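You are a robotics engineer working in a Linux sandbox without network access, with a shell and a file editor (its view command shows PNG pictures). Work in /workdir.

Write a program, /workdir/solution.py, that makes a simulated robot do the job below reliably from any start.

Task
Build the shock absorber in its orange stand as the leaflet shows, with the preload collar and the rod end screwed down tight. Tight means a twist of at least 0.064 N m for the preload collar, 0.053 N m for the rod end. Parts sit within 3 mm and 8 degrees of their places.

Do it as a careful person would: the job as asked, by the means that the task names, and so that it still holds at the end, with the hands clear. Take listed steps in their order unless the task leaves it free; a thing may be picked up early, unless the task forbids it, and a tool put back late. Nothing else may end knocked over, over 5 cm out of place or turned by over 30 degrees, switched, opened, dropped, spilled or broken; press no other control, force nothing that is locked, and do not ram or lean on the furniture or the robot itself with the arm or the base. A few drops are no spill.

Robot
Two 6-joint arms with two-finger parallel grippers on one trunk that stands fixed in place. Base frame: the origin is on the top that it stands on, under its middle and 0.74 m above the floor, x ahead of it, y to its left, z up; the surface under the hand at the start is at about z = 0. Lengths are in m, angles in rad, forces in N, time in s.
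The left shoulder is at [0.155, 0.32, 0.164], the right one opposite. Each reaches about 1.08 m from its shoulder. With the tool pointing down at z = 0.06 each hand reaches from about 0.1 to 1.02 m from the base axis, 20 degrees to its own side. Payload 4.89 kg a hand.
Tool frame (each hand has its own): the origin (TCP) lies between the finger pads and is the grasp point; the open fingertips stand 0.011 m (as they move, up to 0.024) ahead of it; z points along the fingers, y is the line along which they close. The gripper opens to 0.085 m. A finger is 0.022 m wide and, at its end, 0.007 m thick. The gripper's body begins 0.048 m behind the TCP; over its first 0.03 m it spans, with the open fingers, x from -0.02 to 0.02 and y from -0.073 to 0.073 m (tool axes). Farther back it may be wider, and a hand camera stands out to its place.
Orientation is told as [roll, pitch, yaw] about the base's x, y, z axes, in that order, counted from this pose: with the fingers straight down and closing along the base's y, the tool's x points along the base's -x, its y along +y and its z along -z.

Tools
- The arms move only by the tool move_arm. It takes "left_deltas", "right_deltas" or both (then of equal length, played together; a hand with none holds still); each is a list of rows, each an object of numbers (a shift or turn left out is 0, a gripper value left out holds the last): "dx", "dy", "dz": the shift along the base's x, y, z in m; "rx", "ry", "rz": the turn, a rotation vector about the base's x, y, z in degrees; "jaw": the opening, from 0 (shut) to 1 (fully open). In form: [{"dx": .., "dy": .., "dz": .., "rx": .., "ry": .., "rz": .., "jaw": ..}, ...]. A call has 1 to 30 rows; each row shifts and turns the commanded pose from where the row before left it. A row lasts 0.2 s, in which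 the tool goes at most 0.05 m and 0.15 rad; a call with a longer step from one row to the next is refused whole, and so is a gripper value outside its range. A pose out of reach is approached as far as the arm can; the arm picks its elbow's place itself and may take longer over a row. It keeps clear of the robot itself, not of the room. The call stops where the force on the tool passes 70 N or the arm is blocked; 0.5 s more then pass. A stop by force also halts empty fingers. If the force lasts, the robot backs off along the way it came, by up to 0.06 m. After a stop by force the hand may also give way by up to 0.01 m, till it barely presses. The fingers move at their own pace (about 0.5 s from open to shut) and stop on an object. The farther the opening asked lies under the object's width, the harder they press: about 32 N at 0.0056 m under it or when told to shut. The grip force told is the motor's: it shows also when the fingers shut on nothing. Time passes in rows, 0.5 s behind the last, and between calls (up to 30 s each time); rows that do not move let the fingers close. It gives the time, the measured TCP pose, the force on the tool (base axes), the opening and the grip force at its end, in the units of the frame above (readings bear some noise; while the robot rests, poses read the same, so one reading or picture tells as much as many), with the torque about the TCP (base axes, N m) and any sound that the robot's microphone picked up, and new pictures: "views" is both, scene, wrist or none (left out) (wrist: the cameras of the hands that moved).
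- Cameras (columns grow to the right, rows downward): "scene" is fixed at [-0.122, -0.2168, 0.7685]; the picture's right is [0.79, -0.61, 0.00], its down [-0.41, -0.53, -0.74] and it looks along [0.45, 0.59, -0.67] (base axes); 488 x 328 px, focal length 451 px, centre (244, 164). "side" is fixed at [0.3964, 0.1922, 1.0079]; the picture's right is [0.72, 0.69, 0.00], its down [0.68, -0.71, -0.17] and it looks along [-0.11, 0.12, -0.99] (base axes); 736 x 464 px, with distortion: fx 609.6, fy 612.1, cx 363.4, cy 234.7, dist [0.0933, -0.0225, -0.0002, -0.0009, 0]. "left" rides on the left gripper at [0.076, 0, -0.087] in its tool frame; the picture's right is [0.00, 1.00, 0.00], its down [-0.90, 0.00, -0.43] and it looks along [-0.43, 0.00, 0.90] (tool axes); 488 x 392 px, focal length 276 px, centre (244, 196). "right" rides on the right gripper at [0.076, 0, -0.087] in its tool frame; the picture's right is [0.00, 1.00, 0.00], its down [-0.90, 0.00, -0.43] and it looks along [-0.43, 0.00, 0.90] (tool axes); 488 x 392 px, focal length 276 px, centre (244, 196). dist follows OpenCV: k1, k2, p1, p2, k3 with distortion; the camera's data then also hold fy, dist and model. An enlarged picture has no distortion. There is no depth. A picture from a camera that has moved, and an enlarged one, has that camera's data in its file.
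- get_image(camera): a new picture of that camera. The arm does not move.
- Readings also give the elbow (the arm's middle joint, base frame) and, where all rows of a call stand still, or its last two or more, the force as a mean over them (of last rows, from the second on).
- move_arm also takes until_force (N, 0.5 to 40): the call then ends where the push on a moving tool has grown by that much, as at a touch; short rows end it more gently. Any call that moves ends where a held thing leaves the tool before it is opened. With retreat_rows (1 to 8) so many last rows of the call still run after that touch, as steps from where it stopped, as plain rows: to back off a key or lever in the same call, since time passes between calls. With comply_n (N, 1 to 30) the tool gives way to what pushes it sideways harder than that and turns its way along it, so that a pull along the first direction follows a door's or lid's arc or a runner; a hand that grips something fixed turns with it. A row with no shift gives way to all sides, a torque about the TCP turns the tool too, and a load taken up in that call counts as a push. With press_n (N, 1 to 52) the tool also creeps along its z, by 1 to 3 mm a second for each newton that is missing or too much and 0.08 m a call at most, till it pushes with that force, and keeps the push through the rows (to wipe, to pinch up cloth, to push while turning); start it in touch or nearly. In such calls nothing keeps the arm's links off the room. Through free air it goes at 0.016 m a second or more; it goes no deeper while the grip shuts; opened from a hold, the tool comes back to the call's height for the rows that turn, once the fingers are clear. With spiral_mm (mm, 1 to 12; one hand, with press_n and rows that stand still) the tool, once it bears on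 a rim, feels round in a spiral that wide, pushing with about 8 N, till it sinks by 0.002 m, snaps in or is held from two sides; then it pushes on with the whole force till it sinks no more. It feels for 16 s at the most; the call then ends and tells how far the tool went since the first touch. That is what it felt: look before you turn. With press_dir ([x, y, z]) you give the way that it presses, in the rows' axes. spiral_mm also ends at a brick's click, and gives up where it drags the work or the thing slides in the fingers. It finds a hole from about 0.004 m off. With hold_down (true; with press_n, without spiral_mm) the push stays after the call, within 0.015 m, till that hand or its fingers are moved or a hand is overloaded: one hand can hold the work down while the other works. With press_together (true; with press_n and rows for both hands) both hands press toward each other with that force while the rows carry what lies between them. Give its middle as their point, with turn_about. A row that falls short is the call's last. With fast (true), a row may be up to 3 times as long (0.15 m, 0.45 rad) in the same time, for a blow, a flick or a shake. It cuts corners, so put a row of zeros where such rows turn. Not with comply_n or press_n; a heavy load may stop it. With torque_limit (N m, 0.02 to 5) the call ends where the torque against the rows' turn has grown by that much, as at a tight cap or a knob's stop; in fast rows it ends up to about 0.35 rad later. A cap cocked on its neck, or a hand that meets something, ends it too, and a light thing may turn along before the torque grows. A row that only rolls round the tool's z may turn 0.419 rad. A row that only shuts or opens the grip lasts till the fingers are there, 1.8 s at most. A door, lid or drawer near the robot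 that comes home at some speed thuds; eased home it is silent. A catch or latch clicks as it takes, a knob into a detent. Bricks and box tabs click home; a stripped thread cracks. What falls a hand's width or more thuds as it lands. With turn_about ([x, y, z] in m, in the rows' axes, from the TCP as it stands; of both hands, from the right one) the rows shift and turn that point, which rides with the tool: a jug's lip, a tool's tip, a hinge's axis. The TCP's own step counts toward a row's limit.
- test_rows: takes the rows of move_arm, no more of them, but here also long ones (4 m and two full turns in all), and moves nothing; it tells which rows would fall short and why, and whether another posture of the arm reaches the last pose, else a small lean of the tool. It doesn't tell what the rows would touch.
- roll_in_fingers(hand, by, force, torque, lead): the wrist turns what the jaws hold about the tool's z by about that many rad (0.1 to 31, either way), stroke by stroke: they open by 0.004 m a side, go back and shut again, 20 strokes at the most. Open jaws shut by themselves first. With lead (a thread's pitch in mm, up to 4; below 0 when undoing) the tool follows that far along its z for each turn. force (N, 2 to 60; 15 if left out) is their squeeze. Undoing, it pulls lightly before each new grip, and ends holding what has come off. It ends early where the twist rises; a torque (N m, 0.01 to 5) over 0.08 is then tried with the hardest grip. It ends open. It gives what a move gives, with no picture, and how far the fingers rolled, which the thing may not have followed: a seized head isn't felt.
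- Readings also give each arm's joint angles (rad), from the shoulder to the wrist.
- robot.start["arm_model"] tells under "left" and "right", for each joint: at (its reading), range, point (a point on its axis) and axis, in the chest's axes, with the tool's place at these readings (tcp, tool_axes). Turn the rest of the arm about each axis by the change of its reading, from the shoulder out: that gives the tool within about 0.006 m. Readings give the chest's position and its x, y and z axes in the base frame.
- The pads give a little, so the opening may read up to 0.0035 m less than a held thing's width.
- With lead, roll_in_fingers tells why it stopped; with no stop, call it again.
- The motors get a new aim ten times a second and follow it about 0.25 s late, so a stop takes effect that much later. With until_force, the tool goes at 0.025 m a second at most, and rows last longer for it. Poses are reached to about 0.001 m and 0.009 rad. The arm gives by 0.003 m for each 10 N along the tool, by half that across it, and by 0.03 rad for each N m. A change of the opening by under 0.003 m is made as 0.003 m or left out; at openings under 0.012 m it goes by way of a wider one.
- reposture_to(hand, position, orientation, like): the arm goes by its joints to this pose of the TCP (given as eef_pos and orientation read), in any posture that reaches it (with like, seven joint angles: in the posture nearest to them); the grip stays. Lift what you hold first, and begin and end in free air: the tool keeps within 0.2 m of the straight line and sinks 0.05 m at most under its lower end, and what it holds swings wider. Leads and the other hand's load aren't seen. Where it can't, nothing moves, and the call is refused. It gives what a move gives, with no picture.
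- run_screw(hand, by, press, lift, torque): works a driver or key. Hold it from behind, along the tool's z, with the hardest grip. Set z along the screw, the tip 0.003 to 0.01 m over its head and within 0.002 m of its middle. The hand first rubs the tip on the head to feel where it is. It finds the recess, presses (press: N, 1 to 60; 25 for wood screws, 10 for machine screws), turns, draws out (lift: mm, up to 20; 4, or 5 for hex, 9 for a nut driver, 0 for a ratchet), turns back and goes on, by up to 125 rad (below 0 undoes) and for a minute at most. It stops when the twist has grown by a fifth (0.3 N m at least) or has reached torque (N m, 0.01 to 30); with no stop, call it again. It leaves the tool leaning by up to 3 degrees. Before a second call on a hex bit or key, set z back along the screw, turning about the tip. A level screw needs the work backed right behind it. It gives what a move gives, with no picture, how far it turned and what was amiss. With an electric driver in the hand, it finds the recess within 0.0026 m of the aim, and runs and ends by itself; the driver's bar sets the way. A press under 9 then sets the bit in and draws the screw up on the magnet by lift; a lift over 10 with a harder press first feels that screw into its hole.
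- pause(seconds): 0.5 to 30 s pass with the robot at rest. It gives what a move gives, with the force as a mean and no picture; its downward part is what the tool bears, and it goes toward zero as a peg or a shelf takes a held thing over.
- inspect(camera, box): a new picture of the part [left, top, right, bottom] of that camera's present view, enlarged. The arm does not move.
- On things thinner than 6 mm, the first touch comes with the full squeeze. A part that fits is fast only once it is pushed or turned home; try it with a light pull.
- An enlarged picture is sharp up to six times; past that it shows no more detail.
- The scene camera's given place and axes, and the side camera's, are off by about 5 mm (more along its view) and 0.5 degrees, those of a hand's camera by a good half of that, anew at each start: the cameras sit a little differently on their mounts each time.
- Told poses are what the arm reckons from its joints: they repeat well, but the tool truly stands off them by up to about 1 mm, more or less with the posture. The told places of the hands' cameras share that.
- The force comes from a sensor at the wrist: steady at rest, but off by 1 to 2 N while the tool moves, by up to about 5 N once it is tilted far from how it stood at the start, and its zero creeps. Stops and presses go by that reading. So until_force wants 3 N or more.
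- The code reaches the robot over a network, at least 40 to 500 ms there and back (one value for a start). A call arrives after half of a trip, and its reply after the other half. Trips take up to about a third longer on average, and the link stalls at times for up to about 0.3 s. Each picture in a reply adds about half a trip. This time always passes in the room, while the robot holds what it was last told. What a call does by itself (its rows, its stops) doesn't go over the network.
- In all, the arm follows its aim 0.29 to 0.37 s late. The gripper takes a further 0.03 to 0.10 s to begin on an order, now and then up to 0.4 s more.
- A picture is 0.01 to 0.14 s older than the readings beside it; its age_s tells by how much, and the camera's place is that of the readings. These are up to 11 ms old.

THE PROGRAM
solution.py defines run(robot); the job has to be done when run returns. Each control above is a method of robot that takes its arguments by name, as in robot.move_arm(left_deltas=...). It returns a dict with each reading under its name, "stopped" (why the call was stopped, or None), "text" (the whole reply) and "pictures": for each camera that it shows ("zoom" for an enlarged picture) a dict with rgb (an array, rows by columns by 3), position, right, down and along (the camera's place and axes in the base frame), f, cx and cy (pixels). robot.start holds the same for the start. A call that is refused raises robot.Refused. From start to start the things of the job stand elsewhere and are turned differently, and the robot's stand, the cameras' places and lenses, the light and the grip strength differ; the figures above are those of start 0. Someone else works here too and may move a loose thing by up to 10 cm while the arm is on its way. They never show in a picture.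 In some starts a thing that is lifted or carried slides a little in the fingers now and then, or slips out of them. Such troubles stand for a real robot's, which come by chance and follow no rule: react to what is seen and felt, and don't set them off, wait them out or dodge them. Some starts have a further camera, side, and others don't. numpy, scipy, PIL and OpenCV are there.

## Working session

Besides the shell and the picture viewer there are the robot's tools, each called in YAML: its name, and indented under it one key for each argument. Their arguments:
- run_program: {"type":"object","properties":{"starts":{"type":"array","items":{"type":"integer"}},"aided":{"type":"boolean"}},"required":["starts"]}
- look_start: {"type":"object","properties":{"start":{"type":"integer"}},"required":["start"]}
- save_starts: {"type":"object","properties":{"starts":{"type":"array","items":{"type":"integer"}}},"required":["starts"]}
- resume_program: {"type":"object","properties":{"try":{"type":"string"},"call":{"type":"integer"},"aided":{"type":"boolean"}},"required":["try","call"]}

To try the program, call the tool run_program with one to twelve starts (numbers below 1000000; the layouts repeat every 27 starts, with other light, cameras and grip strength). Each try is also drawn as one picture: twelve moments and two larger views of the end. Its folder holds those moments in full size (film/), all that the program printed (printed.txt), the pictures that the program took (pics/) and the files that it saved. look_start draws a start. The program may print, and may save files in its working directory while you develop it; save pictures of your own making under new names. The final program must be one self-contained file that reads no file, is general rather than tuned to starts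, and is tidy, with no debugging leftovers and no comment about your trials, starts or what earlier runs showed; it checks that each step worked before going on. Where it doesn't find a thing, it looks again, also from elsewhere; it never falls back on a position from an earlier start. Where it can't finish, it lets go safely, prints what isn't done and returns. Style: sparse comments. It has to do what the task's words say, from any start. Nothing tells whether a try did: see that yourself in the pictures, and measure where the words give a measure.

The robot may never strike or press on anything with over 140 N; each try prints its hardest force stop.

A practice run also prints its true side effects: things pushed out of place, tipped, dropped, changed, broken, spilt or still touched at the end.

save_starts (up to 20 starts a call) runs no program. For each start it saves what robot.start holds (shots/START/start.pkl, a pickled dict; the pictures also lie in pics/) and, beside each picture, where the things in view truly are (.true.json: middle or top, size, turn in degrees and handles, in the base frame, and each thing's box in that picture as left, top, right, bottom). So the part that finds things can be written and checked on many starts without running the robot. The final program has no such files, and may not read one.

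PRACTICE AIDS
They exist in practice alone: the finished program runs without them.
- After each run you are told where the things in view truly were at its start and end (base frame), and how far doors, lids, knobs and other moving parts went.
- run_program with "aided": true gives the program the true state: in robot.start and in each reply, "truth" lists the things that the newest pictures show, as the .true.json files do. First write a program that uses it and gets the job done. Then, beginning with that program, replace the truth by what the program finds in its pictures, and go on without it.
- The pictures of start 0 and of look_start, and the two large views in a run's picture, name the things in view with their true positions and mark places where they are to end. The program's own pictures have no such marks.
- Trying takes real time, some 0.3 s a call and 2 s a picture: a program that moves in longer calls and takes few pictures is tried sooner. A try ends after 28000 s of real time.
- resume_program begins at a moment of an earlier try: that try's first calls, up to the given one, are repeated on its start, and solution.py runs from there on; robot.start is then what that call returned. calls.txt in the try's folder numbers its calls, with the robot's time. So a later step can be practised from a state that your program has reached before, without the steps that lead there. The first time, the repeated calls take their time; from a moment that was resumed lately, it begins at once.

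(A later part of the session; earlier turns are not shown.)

```bash
cd /workdir && sed -n 420,900p solution.py
```

```text
        light = cv2.GaussianBlur(self.rgb.min(-1).astype(np.float32) + 8, (0, 0), 1)
        before = ndimage.maximum_filter1d(light, 15, axis=0, origin=7)
        beyond = self.ground.min(-1)[np.r_[12:480, [479] * 12]]
        after = np.minimum(ndimage.maximum_filter1d(light, 5, axis=0, origin=-2), beyond)
        step = np.log(after[4:] / before[:-4]) * cv2.erode(self.seen.astype(np.uint8), np.ones((9, 3)))[2:-2]
        P = self.P[2:-2][(step > 0.2) & (step == ndimage.maximum_filter1d(step, 15, axis=0))][::2]
        return P[in_sight(self.picture.eye, P, self.hiding)] * [1, 1, 0]


def leaflet_foot(P):
    """The ends of the longest straight run among the points, drawn out to a leaflet's width."""
    best = P[:0]
    for yaw in rad(np.arange(-35, 35, 0.5)) if len(P) else ():
        ahead = P @ level(yaw)
        order = np.sort(ahead)
        first = order[np.argmax(np.searchsorted(order, order + 0.01) - np.arange(len(order)))]
        on = P[(ahead >= first) & (ahead <= first + 0.01)]
        if len(on) > len(best):
            best, along = on, level(yaw + np.pi / 2)
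    if len(best) < 30:
        return None
    order = np.sort((best - best.mean(0)) @ along)
    last = np.searchsorted(order, order + 0.43)
    first = np.argmax(last - np.arange(len(order)))
    low, high = order[first], order[last[first] - 1]
    spare = max(0.42 - (high - low), 0.005)
    return best.mean(0) + (low - spare) * along, best.mean(0) + (high + spare) * along


# ---------------------------------------------------------------- shapes

def rings(*profile):
    """Points of the circles (radius, height) round the z axis; in mm, returned in m."""
    a = np.linspace(0, 2 * np.pi, 48, endpoint=False)
    return np.vstack([np.column_stack([r * np.cos(a), r * np.sin(a), z + 0 * a]) for r, z in profile]) / 1000


def across(points):
    """Rings laid on their side to make the rod end's eye, with its bore along y."""
    return points[:, [0, 2, 1]] + 0.0213 * UP


class Shape:
    """Convex pieces that give the silhouette, the two rims of a bore, and other rims seen from above or below.

    seat is the height of its foot on the stack, hold the place on its axis for the fingers, jaw the opening to ask for.
    """

    def __init__(self, name, colour, pieces, bore=(), above=(), below=(), seat=0.0, hold=0.009, jaw=0.0,
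                 either_way=False):
        self.name, self.colour, self.pieces, self.bore = name, colour, pieces, bore
        self.rims = [(rings(c), UP) for c in above] + [(rings(c), -UP) for c in below]
        self.seat, self.hold, self.jaw, self.either_way = seat, hold, jaw, either_way
        self.points = np.vstack(pieces)
        self.height, self.width = self.points[:, 2].max(), 2 * pieces[0][:, 0].max()


def bore(radius, low, high):
    return [rings((radius, low)), rings((radius, high))]


def spring(name, colour, length, **rest):
    return Shape(name, colour, [rings((12.3, 0), (13.3, 1), (13.3, length - 1), (12.3, length))],
                 bore(11.3, 1, length - 1), either_way=True, **rest)


COLLAR = Shape('preload collar', 'red', [rings((14.8, 0), (14.8, 8.5)), rings((11.4, 8.5), (11.4, 12.5))],
               bore(10.3, 0, 12.5), [(14.6, 8.5)], [(14.6, 0)], seat=0.0442)
SHORT_SPRING = spring('short spring', 'yellow', 18, seat=0.049, hold=0.011)
COUPLER = Shape('spring coupler', 'white', [rings((14.2, 3.6), (14.2, 9.4)), rings((11, 0), (11, 13))],
                bore(10.5, 0, 13), [(14.2, 9.4)], [(14.2, 3.6)], seat=0.0635, either_way=True)
BUMP_STOP = Shape('bump stop', 'green', [rings((6.5, 0), (6.5, 8.5), (5, 13))],
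                  bore(2.2, 0, 12.7), [(5, 13)], [(6.5, 0)], seat=0.092, hold=0.008, jaw=0.0085)
LONG_SPRING = spring('long spring', 'blue', 46, seat=0.073, hold=0.026)
SEAT = Shape('spring seat', 'black', [rings((14.2, 3), (14.2, 8.2), (3, 12)), rings((10.1, 0), (11.2, 1.5), (11.2, 3))],
             bore(2.2, 1, 12), [(14.2, 8.2)], [(10.2, 0), (14.2, 3)], seat=0.1155)
ROD_END = Shape('rod end', 'black',
                [rings((5, 0), (5, 10.4)), rings((4.4, 10.4), (4.4, 18)), across(rings((6, -3.3), (6, 3.3)))],
                [across(rim) for rim in bore(3, -3.4, 3.4)], seat=0.1318, hold=0.0085)
SPRINGS = (SHORT_SPRING, LONG_SPRING)
PARTS = [COLLAR, SHORT_SPRING, COUPLER, BUMP_STOP, LONG_SPRING, SEAT, ROD_END]
PLATE_TOP = 0.006
STAND = Shape('stand', 'orange', [np.vstack([rings((5, 0), (5, 6)) + [x, y, 0] for x in (-0.025, 0.025)
                                             for y in (-0.037, 0.037)])])
CAP = Shape('cap', 'red', [rings((7.5, 0), (7.5, 6.7))], above=[(7.5, 6.7)], seat=0.085)
ROD_TIP = Shape('rod', 'white', [rings((2, -1.5), (2, -0.5))], seat=0.135)


class Loop:
    """The convex outline of some points in a picture, as evenly spread points with their normals."""

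    def __init__(self, picture, P):
        hull = cv2.convexHull(picture.project(P).astype(np.float32), returnPoints=False)[:, 0]
        P = P[np.r_[hull, hull[0]]]
        corners = picture.project(P)
        sides = np.diff(corners, axis=0)
        self.sides = unit(sides[:, ::-1] * [1, -1] + 1e-9)
        self.offsets = (self.sides * corners[:-1]).sum(1)
        way = np.r_[0, np.cumsum(np.linalg.norm(sides, axis=1))]
        at = np.linspace(0, way[-1], int(way[-1] / picture.scale(P[0]) / 0.0012) + 12, endpoint=False)
        self.points = np.column_stack([np.interp(at, way, c) for c in P.T])
        self.pixels, self.normals = picture.project(self.points), self.sides[np.searchsorted(way, at, 'right') - 1]
        self.shown = np.ones(len(at), bool)

    def covers(self, other):
        return (other.pixels @ self.sides.T - self.offsets).max(1) < 0


class Pose:
    """Where a shape's origin is and how it is turned."""

    def __init__(self, shape, p, R=np.eye(3), match=0.0):
        self.shape, self.p, self.R, self.match = shape, np.array(p, float), R, match
        self.axis = R[:, 2]
        self.middle = self.p + self.axis * shape.height / 2

    def place(self, points):
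        return self.p + points @ self.R.T

    def moved(self, shift, spin=np.zeros(3)):
        """Shifted, and turned about its middle."""
        R = turn(spin)
        return Pose(self.shape, self.middle + shift + R @ (self.p - self.middle), R @ self.R, self.match)

    def on_tool(self, p, R):
        """This pose, given in the tool's frame, with the tool at p, R."""
        return Pose(self.shape, p + R @ self.p, R @ self.R, self.match)

    def in_tool(self, p, R):
        return self.on_tool(-R.T @ p, R.T)

    def foot(self):
        return self.place(self.shape.points)[:, 2].min()

    def lean(self, heading):
        """The angle from upright to the axis, toward the heading."""
        return np.arctan2(self.axis @ level(heading), self.axis[2])

    def outline(self, picture):
        """Points along the edges that the picture would show, with their normals in the picture."""
        shape, to_eye = self.shape, unit(picture.eye - self.middle) @ self.R
        loops = [Loop(picture, self.place(piece)) for piece in shape.pieces]
        for loop, other in permutations(loops, 2):
            loop.shown &= ~other.covers(loop)
        loops += [Loop(picture, self.place(rim)) for rim, facing in shape.rims if facing @ to_eye > 0.3]
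        facing = unit(shape.bore[1][0] - shape.bore[0][0]) @ to_eye if shape.bore else 0
        if abs(facing) > 0.3:
            far, near = (Loop(picture, self.place(rim)) for rim in shape.bore[::1 if facing > 0 else -1])
            far.shown = near.covers(far) & (shape is not ROD_END)
            loops += [near, far]
        return np.vstack([p.points[p.shown] for p in loops]), np.vstack([p.normals[p.shown] for p in loops])


def sample(image, pixels):
    return cv2.remap(image, pixels.astype(np.float32), None, cv2.INTER_LINEAR)


class Edges:
    """The sharp edges of a picture that border on one colour; hiding is what may stand in front of them."""

    def __init__(self, picture, colour, hiding=()):
        self.picture, self.hiding = picture, hiding
        light = np.log(picture.rgb.astype(np.float32) + 12)
        sharp = cv2.GaussianBlur(light, (0, 0), 1.3) - 0.8 * cv2.GaussianBlur(light, (0, 0), 4)
        self.dy, self.dx = np.gradient(sharp, axis=(0, 1))
        self.grain = 3 * np.median(np.linalg.norm(self.dx, axis=-1)) + 0.004
        self.tint = np.clip(likeness(cv2.GaussianBlur(picture.rgb, (0, 0), 1), colour) / 0.3, 0.1, 1)
        self.own = cv2.GaussianBlur(cv2.dilate(self.tint, np.ones((9, 9))), (0, 0), 1.5)

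    def outline(self, pose):
        P, N = pose.outline(self.picture)
        shown = in_sight(self.picture.eye, P, self.hiding) if self.hiding else slice(None)
        return P[shown], N[shown]

    def strength(self, dx, dy, nx, ny):
        along, aside = (np.linalg.norm(v, axis=-1) for v in (dx * nx + dy * ny, dy * nx - dx * ny))
        return np.maximum(along - aside, 0) / self.grain

    def search(self, poses, reach, keep):
        """The best of the poses, each slid across the line of sight to where it matches best."""
        picture, found = self.picture, []
        pad = int(reach * picture.scale(poses[0].middle) / 2) + 1
        maps = []
        for a in np.arange(12) * np.pi / 12:
            s = self.strength(self.dx, self.dy, np.float32(np.cos(a)), np.float32(np.sin(a)))
            s = cv2.GaussianBlur(cv2.dilate(s * s / (s * s + 1) * self.own, np.ones((3, 3))), (0, 0), 1.5)
            maps.append(np.pad(s[::2, ::2], 2 * pad))
        for pose in poses:
            P, N = self.outline(pose)
            ways = np.round(np.arctan2(N[:, 1], N[:, 0]) / np.pi * 12).astype(int) % 12
            total = np.zeros((2 * pad + 1,) * 2, np.float32)
            for (u, v), way in zip(np.round(picture.project(P) / 2).astype(int) + pad, ways):
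                window = maps[way][max(v, 0):v + 2 * pad + 1, max(u, 0):u + 2 * pad + 1]
                if window.shape == total.shape:
                    total += window
            shift = 2 * (np.array(np.unravel_index(total.argmax(), total.shape))[::-1] - pad)
            found.append((total.max() / len(P), pose, shift))
        return [(pose, shift) for _, pose, shift in sorted(found, key=lambda f: -f[0])[:keep]]

    def profiles(self, pose, width):
        """The outline's points and normals, steps outward from them (m), and the edges met at each step."""
        P, N = self.outline(pose)
        scale = self.picture.scale(P)
        steps = np.linspace(-1, 1, 33) * max(width, 1.5 / scale.mean())
        pixels = self.picture.project(P)[:, None] + N[:, None] * (steps * scale[:, None])[..., None]
        s = self.strength(sample(self.dx, pixels), sample(self.dy, pixels), N[:, :1, None], N[:, 1:, None])
        return P, N, steps, s, sample(self.own, pixels)

    def offsets(self, pose, width):
        """For each outline point, how far outward the strongest edge near it lies, and its weight."""
        P, N, steps, s, own = self.profiles(pose, width)
        best = np.arange(len(P)), (s * own * (1 - 0.6 * (steps / steps[-1]) ** 2)).argmax(1)
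        return P, N, steps[best[1]], s[best] ** 2 / (s[best] ** 2 + 1) * own[best]

    def support(self, pose):
        """The share of the outline that lies right on an edge."""
        _, _, steps, s, own = self.profiles(pose, 0.001)
        ridge = s == ndimage.maximum_filter1d(s, 7, axis=1)
        firm = s * s / (s * s + 1 + 0.05 * s.max(1, keepdims=True) ** 2)
        return (ridge * firm * own * np.exp(-(steps / 0.0004) ** 2)).max(1).mean()

    def stripes(self, pose):
        """The share of the inside in which the colour comes and goes, as between the coils of a spring."""
        window = np.ones((int(0.005 * self.picture.scale(pose.middle)),) * 2)
        mixed = cv2.morphologyEx(np.float32(self.tint > 0.67), cv2.MORPH_GRADIENT, window)
        inside = rings(*product((4, 8), np.linspace(100, 900, 9) * pose.shape.height))
        return sample(mixed, self.picture.project(pose.place(inside))[None]).mean()


FREE = np.eye(6)
ON_TABLE, TIPPING = FREE[[0, 1, 5]], FREE[[0, 1, 3, 4, 5]]


def refine(pose, edges, freedom):
    """Fits the pose to the edges; the rows of freedom are the shifts and turns allowed."""
    picture = edges.picture
    for width in (0.0012, 0.0012, 0.0008, 0.0006, 0.0004):
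        P, N, gaps, weights = edges.offsets(pose, width)
        outward = unit(np.cross(np.cross(picture.eye - P, N @ picture.axes[:, :2].T), picture.eye - P))
        rows = np.hstack([outward, np.cross(P - pose.middle, outward) / 0.02]) @ freedom.T
        step = np.zeros(len(freedom))
        for _ in range(4):
            w = weights / (1 + ((gaps - rows @ step) / (0.3 * width)) ** 2)
            step = np.linalg.solve((rows.T * w) @ rows + 0.03 * np.eye(len(step)), rows.T @ (w * gaps))
        pose = pose.moved((step @ freedom)[:3], (step @ freedom)[3:] / 0.02)
    pose.match = edges.support(pose)
    return pose


def match(edges, poses, reach, freedom=ON_TABLE, keep=4):
    """The best fit to the picture, starting from any of the poses within reach of their places."""
    picture, fits = edges.picture, []
    for pose, shift in edges.search(poses, reach, keep):
        ray = picture.ray(picture.project(pose.middle) + shift)
        ways = np.column_stack([freedom[0, :3], freedom[1, :3], -ray])
        slide = ways[:, :2] @ np.linalg.solve(ways, picture.eye - pose.middle)[:2]
        fits.append(refine(pose.moved(slide), edges, freedom))
    return max(fits, key=lambda pose: pose.match)


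def resting(shape, at, axis, roll=0.0):
    """The shape on the table with its axis that way and its middle over a place."""
    side = unit(np.cross(UP, axis)) if abs(axis[2]) < 0.999 else level(0)
    R = np.column_stack([side, np.cross(axis, side), axis]) @ turn(roll * UP)
    p = at - axis * shape.height / 2
    return Pose(shape, [p[0], p[1], -(shape.points @ R[2]).min()], R)


def identify(edges, shape, at, plate):
    """The part as it rests near a place, and whether that is flat on the table rather than on the stand's plate."""
    headings = rad(np.arange(0, 180 if shape.either_way else 360, 10))
    if shape is ROD_END:  # the eye lies flat, on its edge, or is on top
        kinds = [[resting(shape, at, unit(level(a) + slope * UP), roll) for a in headings]
                 for slope, roll in ((-0.085, 0), (0.06, np.pi / 2))]
        kinds += [[resting(shape, at, UP, roll) for roll in headings[:18]]]
    else:
        kinds = [[resting(shape, at, level(a)) for a in headings]]
        kinds += [[resting(shape, at, axis)] for axis in (UP, -UP)[:2 - shape.either_way]]
    fits = [(match(edges, poses, 0.02), True) for poses in kinds]
    if plate(at) < max(shape.width, shape.height) / 2 + 0.008:
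        outward = min((level(a) for a in rad([0, 90, 180, 270])), key=lambda way: -plate(at + 0.02 * way))
        for poses in kinds:
            fits.append((match(edges, [pose.moved(PLATE_TOP * UP) for pose in poses], 0.02), False))
            propped = [pose.moved(0.0035 * UP, a * np.cross(UP, outward)) for pose in poses for a in rad([12, 22])]
            fits.append((match(edges, propped, 0.02, TIPPING), False))

    for pose, _ in fits:
        points = pose.place(shape.points)
        sunk = plate(points[points[:, 2] < 0.004]).min(initial=1) < -0.002
        afloat = pose.foot() > 0.005 and plate(pose.middle * [1, 1, 0]) > 0
        pose.match -= 0.15 * (sunk or afloat)

    def merit(fit):
        pose, flat = fit
        upright, inverted = pose.axis[2] > 0.9, pose.axis[2] < -0.9
        if shape is ROD_END:
            return pose.match + 0.07 * flat - 0.13 * (abs(pose.R[2, 1]) < 0.7) - 0.08 * upright
        return pose.match + 0.07 * flat + 0.04 * upright + 0.08 * inverted

    part, flat = max(fits, key=merit)
    if shape in SPRINGS:
        part.match += 0.4 * (edges.stripes(part) - 0.6)
    return part, flat


# ---------------------------------------------------------------- arms

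CAMERA_AT = np.array([0.076, 0.0, -0.087])


class Arm:
    """One arm: its latest readings, its moves and its camera."""

    def __init__(self, robot, side):
        self.robot, self.side = robot, side
        self.view, self.lens = robot.start['pictures'][side], np.zeros(6)
        self.take(robot.start)
        self.aim_p, self.aim_R, self.jaw, self.held = self.p, self.R, self.width, None
        self.mount = self.R.T @ np.column_stack([self.view[k] for k in ('right', 'down', 'along')])

    def take(self, reply):
        def read(name):
            return np.array(reply[f'{self.side}_{name}'])
        self.p, self.q = read('eef_pos'), read('joint angles')[JOINTS]
        self.R = Rotation.from_euler('xyz', read('orientation')).as_matrix() @ TOOL_DOWN
        self.force, self.moment = read('contact_force'), read('moment')
        self.width, self.squeeze = float(read('grip_width')), float(read('grasp_force'))

    def ask(self, control, **arguments):
        try:
            return getattr(self.robot, control)(**arguments)
        except self.robot.Refused as refusal:
            raise Trouble(f'{control} was refused: {refusal}') from refusal

    def rows(self, poses):
        """The rows that lead through the poses, and the pose that they end in."""
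        rows, at, axes = [], self.aim_p, self.aim_R
        for p, R in poses:
            shift, spin = np.round(p - at, 4), np.round(np.degrees(rotvec(R @ axes.T)), 2)
            rows.append(dict(zip(('dx', 'dy', 'dz', 'rx', 'ry', 'rz'), map(float, np.r_[shift, spin]))))
            at, axes = at + shift, turn(rad(spin)) @ axes
        return rows, at, axes

    def can_follow(self, poses, then=()):
        """Whether the robot itself takes this run of poses, and then those few more."""
        rows = self.rows(poses[::-(len(poses) // (30 - len(then)) + 1)][::-1] + list(then))[0]
        text = self.ask('test_rows', **{self.side + '_deltas': rows})['text']
        return 'fall short' not in text

    def play(self, poses, jaw=None, **options):
        """Moves through the poses, setting the jaw in the first row; True if a touch or twist ended the move."""
        for first in range(0, len(poses), 30):
            rows, p, R = self.rows(poses[first:first + 30])
            if jaw is not None:
                self.jaw, rows[0]['jaw'] = jaw, float(np.clip(jaw / MAX_JAW, 0, 1))
            reply = self.ask('move_arm', **{self.side + '_deltas': rows}, **options)
            self.take(reply)
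            why = reply['stopped'] or 'out of reach' in reply['text'] and 'out of reach'
            self.aim_p, self.aim_R = (self.p, self.R) if why else (p, R)
            if why and 'left the tool' in why:
                self.held = None
                raise Trouble('it slipped out of the fingers')
            if reply['stopped'] and options:
                return True
            if why:
                raise Trouble(f'the {self.side} arm was stopped: {why}')
        return False

    def reposture(self, q):
        p, R = forward(self.side, q)
        self.take(self.ask('reposture_to', hand=self.side, position=p.tolist(), like=np.insert(q, 2, 0).tolist(),
                           orientation=Rotation.from_matrix(R @ TOOL_DOWN).as_euler('xyz').tolist()))
        self.aim_p, self.aim_R = self.p, self.R

    def grip(self, jaw):
        self.play([(self.aim_p, self.aim_R)], jaw)

    def let_go_twist(self, jaw):
        """Opens the fingers; gives the clockwise twist that they were putting on the thing."""
        loaded = self.moment[2]
        self.grip(jaw)
        return loaded - self.moment[2]

    def grips(self, width, under=0.0045):
        """Whether the fingers press on something about that wide."""
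        return max(width - under, 0.003) < self.width < width + 0.003 and self.squeeze > 2

    def line(self, p, R=None, step=0.02, still=0, **options):
        R = self.aim_R if R is None else R
        spin = rotvec(R @ self.aim_R.T)
        n = int(max(np.linalg.norm(p - self.aim_p) / step, np.linalg.norm(spin) / 0.12)) + 1
        poses = [(self.aim_p + (p - self.aim_p) * t, turn(spin * t) @ self.aim_R) for t in np.arange(1, n + 1) / n]
        return self.play(poses + poses[-1:] * still, **options)

    def settle(self, p, R):
        """Goes there, then makes up for what the arm fell short."""
        self.line(p, R, still=2)
        self.line(2 * p - self.p, still=1)

    def lower(self, depth, force=4):
        """Goes straight down; True if it touched something on the way."""
        return self.line(self.aim_p - depth * UP, step=0.002, until_force=force)

    def rise_to(self, height, step=0.02):
        """Goes straight up, after a small step aside if the robot's own body is in the way."""
        rise, back = (height - self.aim_p[2]) * UP, bearing(-self.aim_R[:, 2])
        if rise[2] <= 0:
            return
        steps = [r * level(back + a) for r in (0.004, 0.01) for a in rad([0, 60, -60, 120, -120, 180])]
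        for aside in [0 * UP] + steps:
            if self.can_follow([(self.aim_p + aside + share * rise, self.aim_R) for share in np.linspace(0, 1, 9)]):
                if aside.any():
                    self.line(self.aim_p + aside)
                break
        self.line(self.aim_p + rise, step=step)

    def look(self, target=None, span=None):
        """The whole view, or one enlarged to show span metres round the target."""
        if target is None:
            return Picture(self.ask('get_image', camera=self.side)['pictures'][self.side], self.R, self.lens)
        axes = dict(zip(('right', 'down', 'along'), (self.R @ self.mount).T))
        whole = Picture({**self.view, **axes, 'position': self.p + self.R @ CAMERA_AT}, self.R, self.lens)
        size = np.array(whole.rgb.shape[1::-1], float)
        half = size / 2 * np.clip(span * whole.scale(target) / size[1], 1 / 6, 1)
        middle = np.clip(whole.project(target), half, size - half)
        box = [float(x) for x in np.r_[middle - half, middle + half]]
        return Picture(self.ask('inspect', camera=self.side, box=box)['pictures']['zoom'], self.R, self.lens)

    def solids(self, q):
        k = links(self.side, q)
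        hand = rod(k['tcp'][0], k['tcp'][0] - 0.2 * k['R'][0][:, 2], 0.09)
        return trunk(self.side) + [rod(a[0], b[0], r) for a, b, r in arm_rods(self.side, k)] + [hand]


# ---------------------------------------------------------------- the table

def barrier(x, top):
    """Everything ahead of x, up to a height."""
    return block((x + 1, 0), 0, 1, 3, top)


def apart(a, b):
    return np.linalg.norm((a - b)[:2])


class Table:
    """What is known of the table: the stand, the fixed things, and all that lies about."""

    def __init__(self):
        self.stand, self.stack_top = None, 0.092
        self.fixed, self.screens = [barrier(0.3, 0.27), barrier(0.7, 3)], []
        self.patches, self.spots = [], {shape: [] for shape in PARTS}

    def plate(self, top=PLATE_TOP):
        return block(self.stand.p, bearing(self.stand.R[:, 0]), 0.03, 0.042, top)

    def stack(self):
        if self.stand is None:
            return []
        at = self.stand.p
        return [block(at, bearing(self.stand.R[:, 0]), 0.02, 0.02, 0.037), post(at, 0.015, self.stack_top),
                post(at, 0.003, 0.137)]

    def update(self, chart):
        """Replaces what was known by what the chart shows."""
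        def unseen(things):
            return [t for t in things if not chart.shows(t[1][None])[0]]

        self.patches = unseen(self.patches)
        for colour in ('red', 'orange', 'yellow', 'green', 'blue'):
            for middle, yaw, length, width in chart.patches(colour):
                if self.plate()(middle) > 0.004 and chart.shows(middle[None])[0]:
                    top = 0.047 if colour == 'blue' else 0.02
                    self.patches.append((block(middle, yaw, length / 2, width / 2, top), middle, top))
        for shape, old in self.spots.items():
            self.spots[shape] = unseen(old) + chart.spots(shape.colour, max(shape.width, shape.height / 1.5) / 2)

    def candidates(self, shape, without=()):
        """The likeliest places of a part first."""
        def promise(spot):
            return spot[0] / (1 + (apart(spot[1], self.stand.p) / 0.4) ** 6)
```

```bash
cd /workdir && sed -n 900,1260p solution.py
```

```text
            return spot[0] / (1 + (apart(spot[1], self.stand.p) / 0.4) ** 6)

        places = []
        for _, at in sorted(self.spots[shape], key=promise, reverse=True):
            if all(apart(at, other) > 0.02 for other in places + list(without)):
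                places.append(at)
        return places

    def loose(self, but, low=True):
        """Solids for the loose things, but for the one at a place; with low False, the tall ones alone."""
        things = [(solid, at) for solid, at, top in self.patches if low or top > 0.03]
        for shape, count in ((COUPLER, 1), (SEAT, 2), (ROD_END, 1)):
            if low and shape in self.spots:
                things += [(post(at, 0.016, 0.014), at) for at in self.candidates(shape)[:count]]
        return [solid for solid, at in things if but is None or apart(at, but) > 0.024]

    def obstacles(self, but, low=True):
        """What a hand has to keep clear of on the table; fingertips may come down on the plate."""
        return [self.plate(0.003)] + self.stack() + self.loose(but, low)


# ---------------------------------------------------------------- the job

TILT = rad(38.6)  # at this tilt the camera stands straight over what the fingers hold
SIGHT = rad(12.8)
HEADINGS = rad(np.arange(-180, 180, 10))
HOVER = 0.075
TIGHT = 0.09  # N m, with room for the sensor's noise
GOOD_MATCH, FAIR_MATCH, WEAK_MATCH = 0.52, 0.42, 0.3

# offset moves the fingers ahead and up from their usual place; end is the tilt for setting the part down again,
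# or None if it goes on the stack.
Grasp = namedtuple('Grasp', 'arm heading tilt offset jaw end')


def view_poses(side, target, distance, leans, headings):
    """Tool poses that see the target clear of the fingers, leaning from straight down by so many degrees."""
    away = bearing(target - shoulder(side))
    for lean in rad(leans):
        for way in rad([0, 45, -45, 90, -90, 135, -135, 180] if lean else [0]):
            for heading in headings:
                R = turn(lean * level(away + way - np.pi / 2)) @ tool_axes(heading, SIGHT)
                yield target - R @ (CAMERA_AT + distance * np.array([-np.sin(SIGHT), 0, np.cos(SIGHT)])), R


def fingers_at(point, heading, tilt, width):
    """The tool pose that brings the low end of the pads to a point."""
    R, share = tool_axes(heading, tilt), np.clip(tilt / TILT, -1, 1)
    rise = 0.011 * (1 - abs(share)) * abs(np.sin(tilt))
    return point + rise * UP - R @ [-0.011 * share, 0, finger_tip(width)], R


def grasp_pose(part, heading, tilt, offset=(0, 0)):
    point = part.p + part.shape.hold * part.axis
    point[2] = max(part.foot() + 0.001, point[2] - 0.008, 0.001)
    return fingers_at(point + offset[0] * level(heading) + offset[1] * UP, heading, tilt, part.shape.width)


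def lies(part):
    return abs(part.axis[2]) < 0.7


def stands(part):
    return not lies(part) and (part.axis[2] > 0 or part.shape.either_way)


class Builder:
    def __init__(self, robot):
        self.arms = {side: Arm(robot, side) for side in SIGN}
        self.table = Table()
        self.worker = self.active = None
        self.rod = np.zeros(3)
        self.tried = []
        self.carried = False
        self.heading = self.swing = self.eye_heading = self.bore = self.turns = self.loose_height = 0.0

    # moving about

    def other(self, arm):
        return self.arms['left' if arm.side == 'right' else 'right']

    def space(self, arm, solids, jaw=None, load=None):
        other = self.other(arm)
        robot = other.solids(Q_PARK if other is self.active else other.q) + MAST
        ball = load and [[*load.middle, np.hypot(load.shape.width, load.shape.height) / 2]]
        return Space(arm.side, arm.jaw if jaw is None else jaw, self.table.fixed + solids, robot, ball)

    def airspace(self, arm, jaw):
        """The space above all loose things."""
        return self.space(arm, self.table.stack() + [barrier(-1, 0.047)], jaw, arm.held)

    def park(self, arm):
        if effort(arm.q, Q_PARK) < 0.05:
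            return
        space = self.airspace(arm, arm.jaw)
        way = space.path(arm.q, Q_PARK, 100)
        room = space.room(np.linspace(arm.q, Q_PARK, 100))
        if way and arm.can_follow(poses_along(arm.side, way)):
            arm.play(poses_along(arm.side, way))
        elif room.min() > min(room[0], 0) - 0.02:
            arm.reposture(Q_PARK)

    def go(self, arm, poses, jaw=None, nearest=True, dip=0.0):
        """Takes the hand to one of the poses, from which it can go down by dip; False if there is no way to any."""
        if self.active is not arm:
            self.active = arm
            self.park(self.other(arm))
        jaw = arm.jaw if jaw is None else jaw
        on_the_way = self.airspace(arm, min(jaw, arm.jaw))
        there = [self.airspace(arm, opening) for opening in np.linspace(min(jaw, 0.02), jaw, 3)]
        goals = [(q, pose) for pose in poses for q in [inverse(arm.side, *pose)] if q is not None]
        if nearest:
            goals.sort(key=lambda goal: effort(arm.q, goal[0]))
        free = (goal for goal in goals if len(goals) == 1 or all(space.room(goal[0])[0] > 0 for space in there))
        # Fingers that open too near the robot make the arm jump: shifts along their line test the room for that.
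        spread = 0.008 if arm.held else (jaw - arm.jaw) / 2
        shifts = [spread + 0.004, -spread - 0.004, 0] if spread > 0 else []
        for q, (p, R) in islice(free, 8):
            way = on_the_way.path(arm.q, q)
            probes = [(p + y * R[:, 1], R) for y in shifts]
            if dip:
                descent = [(p - z * UP, R) for z in np.linspace(0, dip, 6)[1:]]
                probes += descent + [(at - dip * UP, R) for at, _ in probes]
            if way and arm.can_follow(poses_along(arm.side, way), probes):
                if jaw < arm.jaw:
                    arm.grip(jaw)
                arm.play(poses_along(arm.side, way, 0.022 if arm.held else 0.04) + [(p, R)] * 2)
                if jaw > arm.jaw:
                    arm.grip(jaw)
                return True
        return False

    def travel(self, arm, pose, jaw=None):
        if not self.go(arm, [pose], jaw):
            raise Trouble('there is no free way for the arm')

    # looking

    def chart(self, arm, middle):
        other = self.other(arm)
        hiding = other.solids(other.q) + arm.solids(arm.q)[:6] + MAST + self.table.stack()
        return Chart(arm.look(), arm.jaw, middle, hiding + self.table.screens)

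    def find_stand(self):
        for side, y in (('right', 0.1), ('right', -0.2), ('left', 0.3), ('left', 0.0), ('right', 0.3)):
            arm, middle = self.arms[side], np.array([0.28, y, 0])
            if not self.go(arm, view_poses(side, middle, 0.55, [0, 10], rad([180, 0, 160, -160])), nearest=False):
                continue
            for at, _, length, width in self.chart(arm, middle).patches('orange'):
                if 0.04 < min(length, width) and max(length, width) < 0.11:
                    guesses = [Pose(STAND, at * [1, 1, 0], turn(yaw * UP)) for yaw in rad(np.arange(-90, 90, 10))]
                    stand = match(Edges(arm.look(at, 0.15), STAND.colour), guesses, 0.025, FREE[[0, 1, 2, 5]])
                    if stand.match > WEAK_MATCH:
                        return stand.moved(-stand.p[2] * UP)
        raise Trouble('the stand was not found')

    def survey(self, ahead, aside):
        """Looks the table over from four places round the stand."""
        arm, at, charts = self.worker, self.table.stand.p, []
        for x, y in ((ahead, -aside), (-0.8 * ahead, -aside), (-0.8 * ahead, aside), (ahead, aside)):
            poses = view_poses(arm.side, at + [x, y, 0], 0.45, [0, 10, 20, 30], rad([180, 0, 160, -160]))
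            if self.go(arm, poses, nearest=False):
                charts.append(self.chart(arm, at))
        return charts

    def map_table(self):
        table, at = self.table, self.table.stand.p
        table.fixed = [barrier(at[0] + 0.09, 0.27), barrier(at[0] + 0.39, 3)]
        charts = self.survey(0.11, 0.17)
        edge = np.vstack([chart.paper_edge() for chart in charts] + [at])
        foot = leaflet_foot(edge[(np.abs(edge - at - [0.2, 0, 0]) < [0.15, 0.46, 1]).all(1)])
        if not foot:
            raise Trouble('the leaflet was not found')
        unseen = [block(at + [x, y, 0], 0, 1, 1, top) for x, top in ((1.15, 0.27), (0.5, 0.075)) for y in (-1.45, 1.45)]
        table.fixed = [easel(*foot), table.fixed[1]] + unseen
        table.screens = [easel(*(end - [0.005, 0, 0] for end in foot))] + table.fixed[1:]
        for chart in charts:
            chart.hiding += table.screens
            table.update(chart)

    def over_rod(self, heading, height=0.15):
        return fingers_at(np.r_[self.rod[:2], height], heading, TILT, 0.03)

    def plan_swing(self):
        """The widest clockwise run of headings, half a turn at most, in which the hand can work low on the stand."""
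        space = self.space(self.worker, self.table.loose(None, low=False), 0.04)
        free = [space.room_along([self.over_rod(h + d, z) for d in rad([5, -5]) for z in (0.04, 0.1, 0.2)]) > 0
                for h in HEADINGS]
        count, first = max((np.cumprod(np.roll(free[::-1], i + 1)).sum(), h) for i, h in enumerate(HEADINGS))
        if count < 5:
            raise Trouble('there is no room to work round the stand')
        self.heading = first - rad(5) * (count - 1)
        self.swing = min(rad(10) * (count - 1), np.pi)

    def calibrate(self):
        """Finds the camera's true place, and the rod's, from views of the body's red cap from all round."""
        arm, sightings = self.worker, []
        cap = Pose(CAP, self.rod * [1, 1, 0] + CAP.seat * UP)
        slanted = list(view_poses(arm.side, cap.middle, 0.26, [35], HEADINGS[::4]))
        stops = [[self.over_rod(self.heading + share * self.swing, 0.17)] for share in (0.5, -0.5, 0)]
        stops += [[(p, R) for p, R in slanted if abs(wrap(bearing(p + R @ CAMERA_AT - cap.p) - way)) < 0.9]
                  for way in rad([70, 180, -70])]
        for poses in stops:
            if self.go(arm, poses, MAX_JAW):
                picture = arm.look(cap.middle, 0.06)
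                seen = match(Edges(picture, CAP.colour), [cap], 0.018)
                if seen.match > FAIR_MATCH:
                    sightings.append((picture, picture.project(seen.middle)))
                    cap = seen if len(sightings) == 1 else cap

        def misses(x):
            point, off = cap.middle + x[6:] / 1000, []
            for picture, pixel in sightings:
                picture.correct(x[:6] / 1000)
                off += list((picture.project(point) - pixel) / picture.scale(point) / 0.0004)
            return np.r_[off, x / [2.5, 2.5, 2.5, 4, 4, 4, 20, 20, 0.4]]

        x = optimize.least_squares(misses, np.zeros(9), loss='soft_l1').x
        sightings = [seen for seen, off in zip(sightings, misses(x)[:-9].reshape(-1, 2)) if np.hypot(*off) < 6]
        if len(sightings) < 3:
            raise Trouble('the shock body was not seen well')
        x = optimize.least_squares(misses, x, loss='soft_l1').x / 1000
        arm.lens, self.rod = x[:6], np.r_[cap.p[:2] + x[6:8], ROD_TIP.seat]
        self.travel(arm, self.over_rod(self.heading))
        guesses = [Pose(STAND, self.rod * [1, 1, 0], turn(yaw * UP) @ self.table.stand.R) for yaw in rad([0, 90])]
        self.table.stand = match(Edges(arm.look(guesses[0].p, 0.11), STAND.colour), guesses, 0.003)
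        if self.table.stand.match < 0.2:
            raise Trouble('it was not seen well from above')
        tip = match(Edges(arm.look(self.rod, 0.03), ROD_TIP.colour), [Pose(ROD_TIP, self.rod)], 0.003)
        if tip.match > FAIR_MATCH:
            self.rod = tip.p

    def peer(self, shape, at):
        """Looks at a place from aside; gives the part and whether it rests flat on the table, or None."""
        table, round_it = self.table, at + rings((18, 8))[::6]
        hiding = table.stack() + table.screens + MAST
        for arm in (self.worker, self.other(self.worker)):
            poses = list(view_poses(arm.side, at, 0.26, [35], HEADINGS[::3]))
            clear = [(p, R) for p, R in poses if in_sight(p + R @ CAMERA_AT, round_it, hiding).all()]
            if any(self.go(arm, choice, self.opening(arm, shape.width)) for choice in (clear, poses)):
                table.update(self.chart(arm, table.stand.p))
                edges = Edges(arm.look(at, 0.09), shape.colour)
                part, flat = identify(edges, shape, at, table.plate())
                return (part, flat) if part.match > FAIR_MATCH else None
        return None

    def find(self, shape):
        for ahead, aside in ((0, 0), (0.11, 0.17), (0.06, 0.08), (0.16, 0.33)):
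            for chart in self.survey(ahead, aside) if ahead else ():
                self.table.update(chart)
            looked, fits = [], []
            while len(looked) < 4 and all(part.match < GOOD_MATCH for part, _ in fits):
                places = self.table.candidates(shape, looked)
                if not places:
                    break
                looked.append(places[0])
                fits += filter(None, [self.peer(shape, places[0])])
            if fits:
                return max(fits, key=lambda fit: fit[0].match)
        raise Lost('it was not found')

    # choosing a grasp

    def opening(self, arm, width):
        return width + (0.009 if arm is self.worker else 0.016)

    def free_grasps(self, arm, part, low, tilts, offsets=((0, 0),), cramped=False):
        """The grasps that touch nothing else, the easiest first, for setting the part down as it was."""
        solids, shape, spaces = self.table.obstacles(part.middle, low), part.shape, {}
        ways = [(heading, shape.width) for heading in (np.r_[HEADINGS, HEADINGS + rad(5)] if cramped else HEADINGS)]
        if lies(part) or shape is ROD_END:
            ways = [(bearing(part.R[:, 2 if lies(part) else 1]) + half, shape.width) for half in (0, np.pi)]
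            spokes = (shape.points - shape.hold * UP) @ part.R.T
            ways += [(h, 2 * np.abs(spokes @ level(h + np.pi / 2)).max()) for h in HEADINGS if cramped]
        for tilt, offset in product(rad(tilts), offsets):
            found = []
            for heading, width in ways if offset[0] * tilt < 0.003 else ():
                jaw, (p, R) = self.opening(arm, width), grasp_pose(part, heading, tilt, offset)
                spaces[jaw] = spaces.get(jaw) or self.space(arm, solids, jaw)
                room = spaces[jaw].room_along([(p + z * UP, R) for z in (0, 0.012, 0.03, 0.05, HOVER)], close=True)
                if room > -0.002 * cramped:
                    found.append((effort(arm.q, inverse(arm.side, p, R)) - 400 * min(room, 0.004), heading, jaw))
            yield from (Grasp(arm, heading, tilt, offset, jaw, tilt) for _, heading, jaw in sorted(found))

    def useful_grasps(self, part, low=True):
        """Grasps for putting the part on the stack or, if it has fallen over, for turning it a quarter turn back."""
        if part.shape is ROD_END:
            for grasp in self.free_grasps(self.worker, part, low, np.array([53, 50, 56, 47]) - 90 * stands(part)):
                if stands(part) or part.lean(grasp.heading) < 0:
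                    yield grasp._replace(end=None)
        elif stands(part):
            for grasp in self.free_grasps(self.worker, part, low, [np.degrees(TILT)]):
                yield grasp._replace(end=None)
        else:
            for arm in (self.worker, self.other(self.worker)):
                for grasp in self.free_grasps(arm, part, low, [52, 45, -36, -44, 38]):
                    if not lies(part) or part.shape.either_way or part.lean(grasp.heading) * grasp.tilt < 0:
                        yield grasp._replace(end=max(grasp.tilt - np.sign(grasp.tilt) * np.pi / 2, rad(-42)))

    def shifting_grasps(self, part, low):
        """Grasps by either arm for moving the part into the open."""
        upright, slanted = [0, 12, -12, 25, -25], [38, -36, 47, -44, 56]
        shifted, raised = [(0.006, 0), (-0.006, 0)], [(0, 0.005), (0.006, 0.005), (-0.006, 0.005)]
        tiers = [(upright + slanted, [(0, 0)]), (upright + slanted, shifted),
                 (slanted + upright, [(0, 0)] + shifted, True), (slanted + upright, raised[:1], True),
                 ([0, 6, -6, 12, -12], raised, True)]
        for tier, arm in product(tiers, (self.worker, self.other(self.worker))):
            yield from self.free_grasps(arm, part, low, *tier)

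    def untried(self, part, grasp):
        """Notes the grasp; False if one much like it has failed there before."""
        for at, old in self.tried:
            alike = (old.arm, old.tilt, old.offset) == (grasp.arm, grasp.tilt, grasp.offset)
            if alike and apart(at, part.middle) < 0.01 and abs(wrap(old.heading - grasp.heading)) < rad(15):
                return False
        self.tried.append((part.middle, grasp))
        return True

    # handling

    def take(self, arm, part, p, R, loosely=False):
        """Comes down round the part and shuts the fingers on it."""
        clear = np.ptp(part.place(part.shape.points)[:, 2]) + (0.009 if loosely else 0.004)
        arm.settle(p + clear * UP, R)
        if arm.lower(clear):
            if arm.p[2] > p[2] + (0.0065 if loosely else 0.003):
                raise Trouble('the fingers came down on something')
            arm.line(arm.p + 0.0005 * UP)
        held = part.in_tool(arm.p, arm.R)
        arm.grip(part.shape.jaw)
        if not arm.grips(arm.width if loosely and lies(part) else part.shape.width, 0.009 if loosely else 0.0045):
            raise Trouble('the fingers did not close on it')
        arm.held = held.moved(np.array([0, -held.middle[1], 0]))

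    def pick(self, part, grasp):
        """Takes the part up, from right over it."""
        arm, shape, heading = grasp.arm, part.shape, grasp.heading
        edges = Edges(arm.look(part.middle, 0.03 + shape.height), shape.colour)
        seen = match(edges, [part], 0.01)
        coils = lies(part) and shape in SPRINGS
        if seen.match < (0.15 if coils else 0.35):
            raise Trouble('it is no longer where it was seen')
        if lies(part):
            heading += wrap(bearing(seen.axis) - bearing(part.axis))
        p, R = grasp_pose(seen, heading, grasp.tilt, grasp.offset)
        arm.line(p + HOVER * UP, R)
        self.take(arm, seen, p, R, loosely=grasp.end is not None)
        arm.rise_to(arm.aim_p[2] + HOVER)
        self.tried = []

    def release(self, arm):
        shape, arm.held = arm.held.shape, None
        arm.grip(self.opening(arm, max(shape.width, arm.width)))

    def set_down(self, arm, tilt):
        """Puts the held part on an open place from which the job can go on with it."""
        table, shape, balls = self.table, arm.held.shape, hand_balls(arm.width)
        space = self.space(arm, table.obstacles(arm.p), self.opening(arm, max(shape.width, arm.width)))
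        places = [table.stand.p + r * level(a) for r in (0.11, 0.15, 0.19, 0.23) for a in HEADINGS[::2]]
        taken = space.solids + space.robot_solids + [post(arm.p, 0, 1)]
        places = [at for at in places if min(solid(at) for solid in taken) > 0.05]
```

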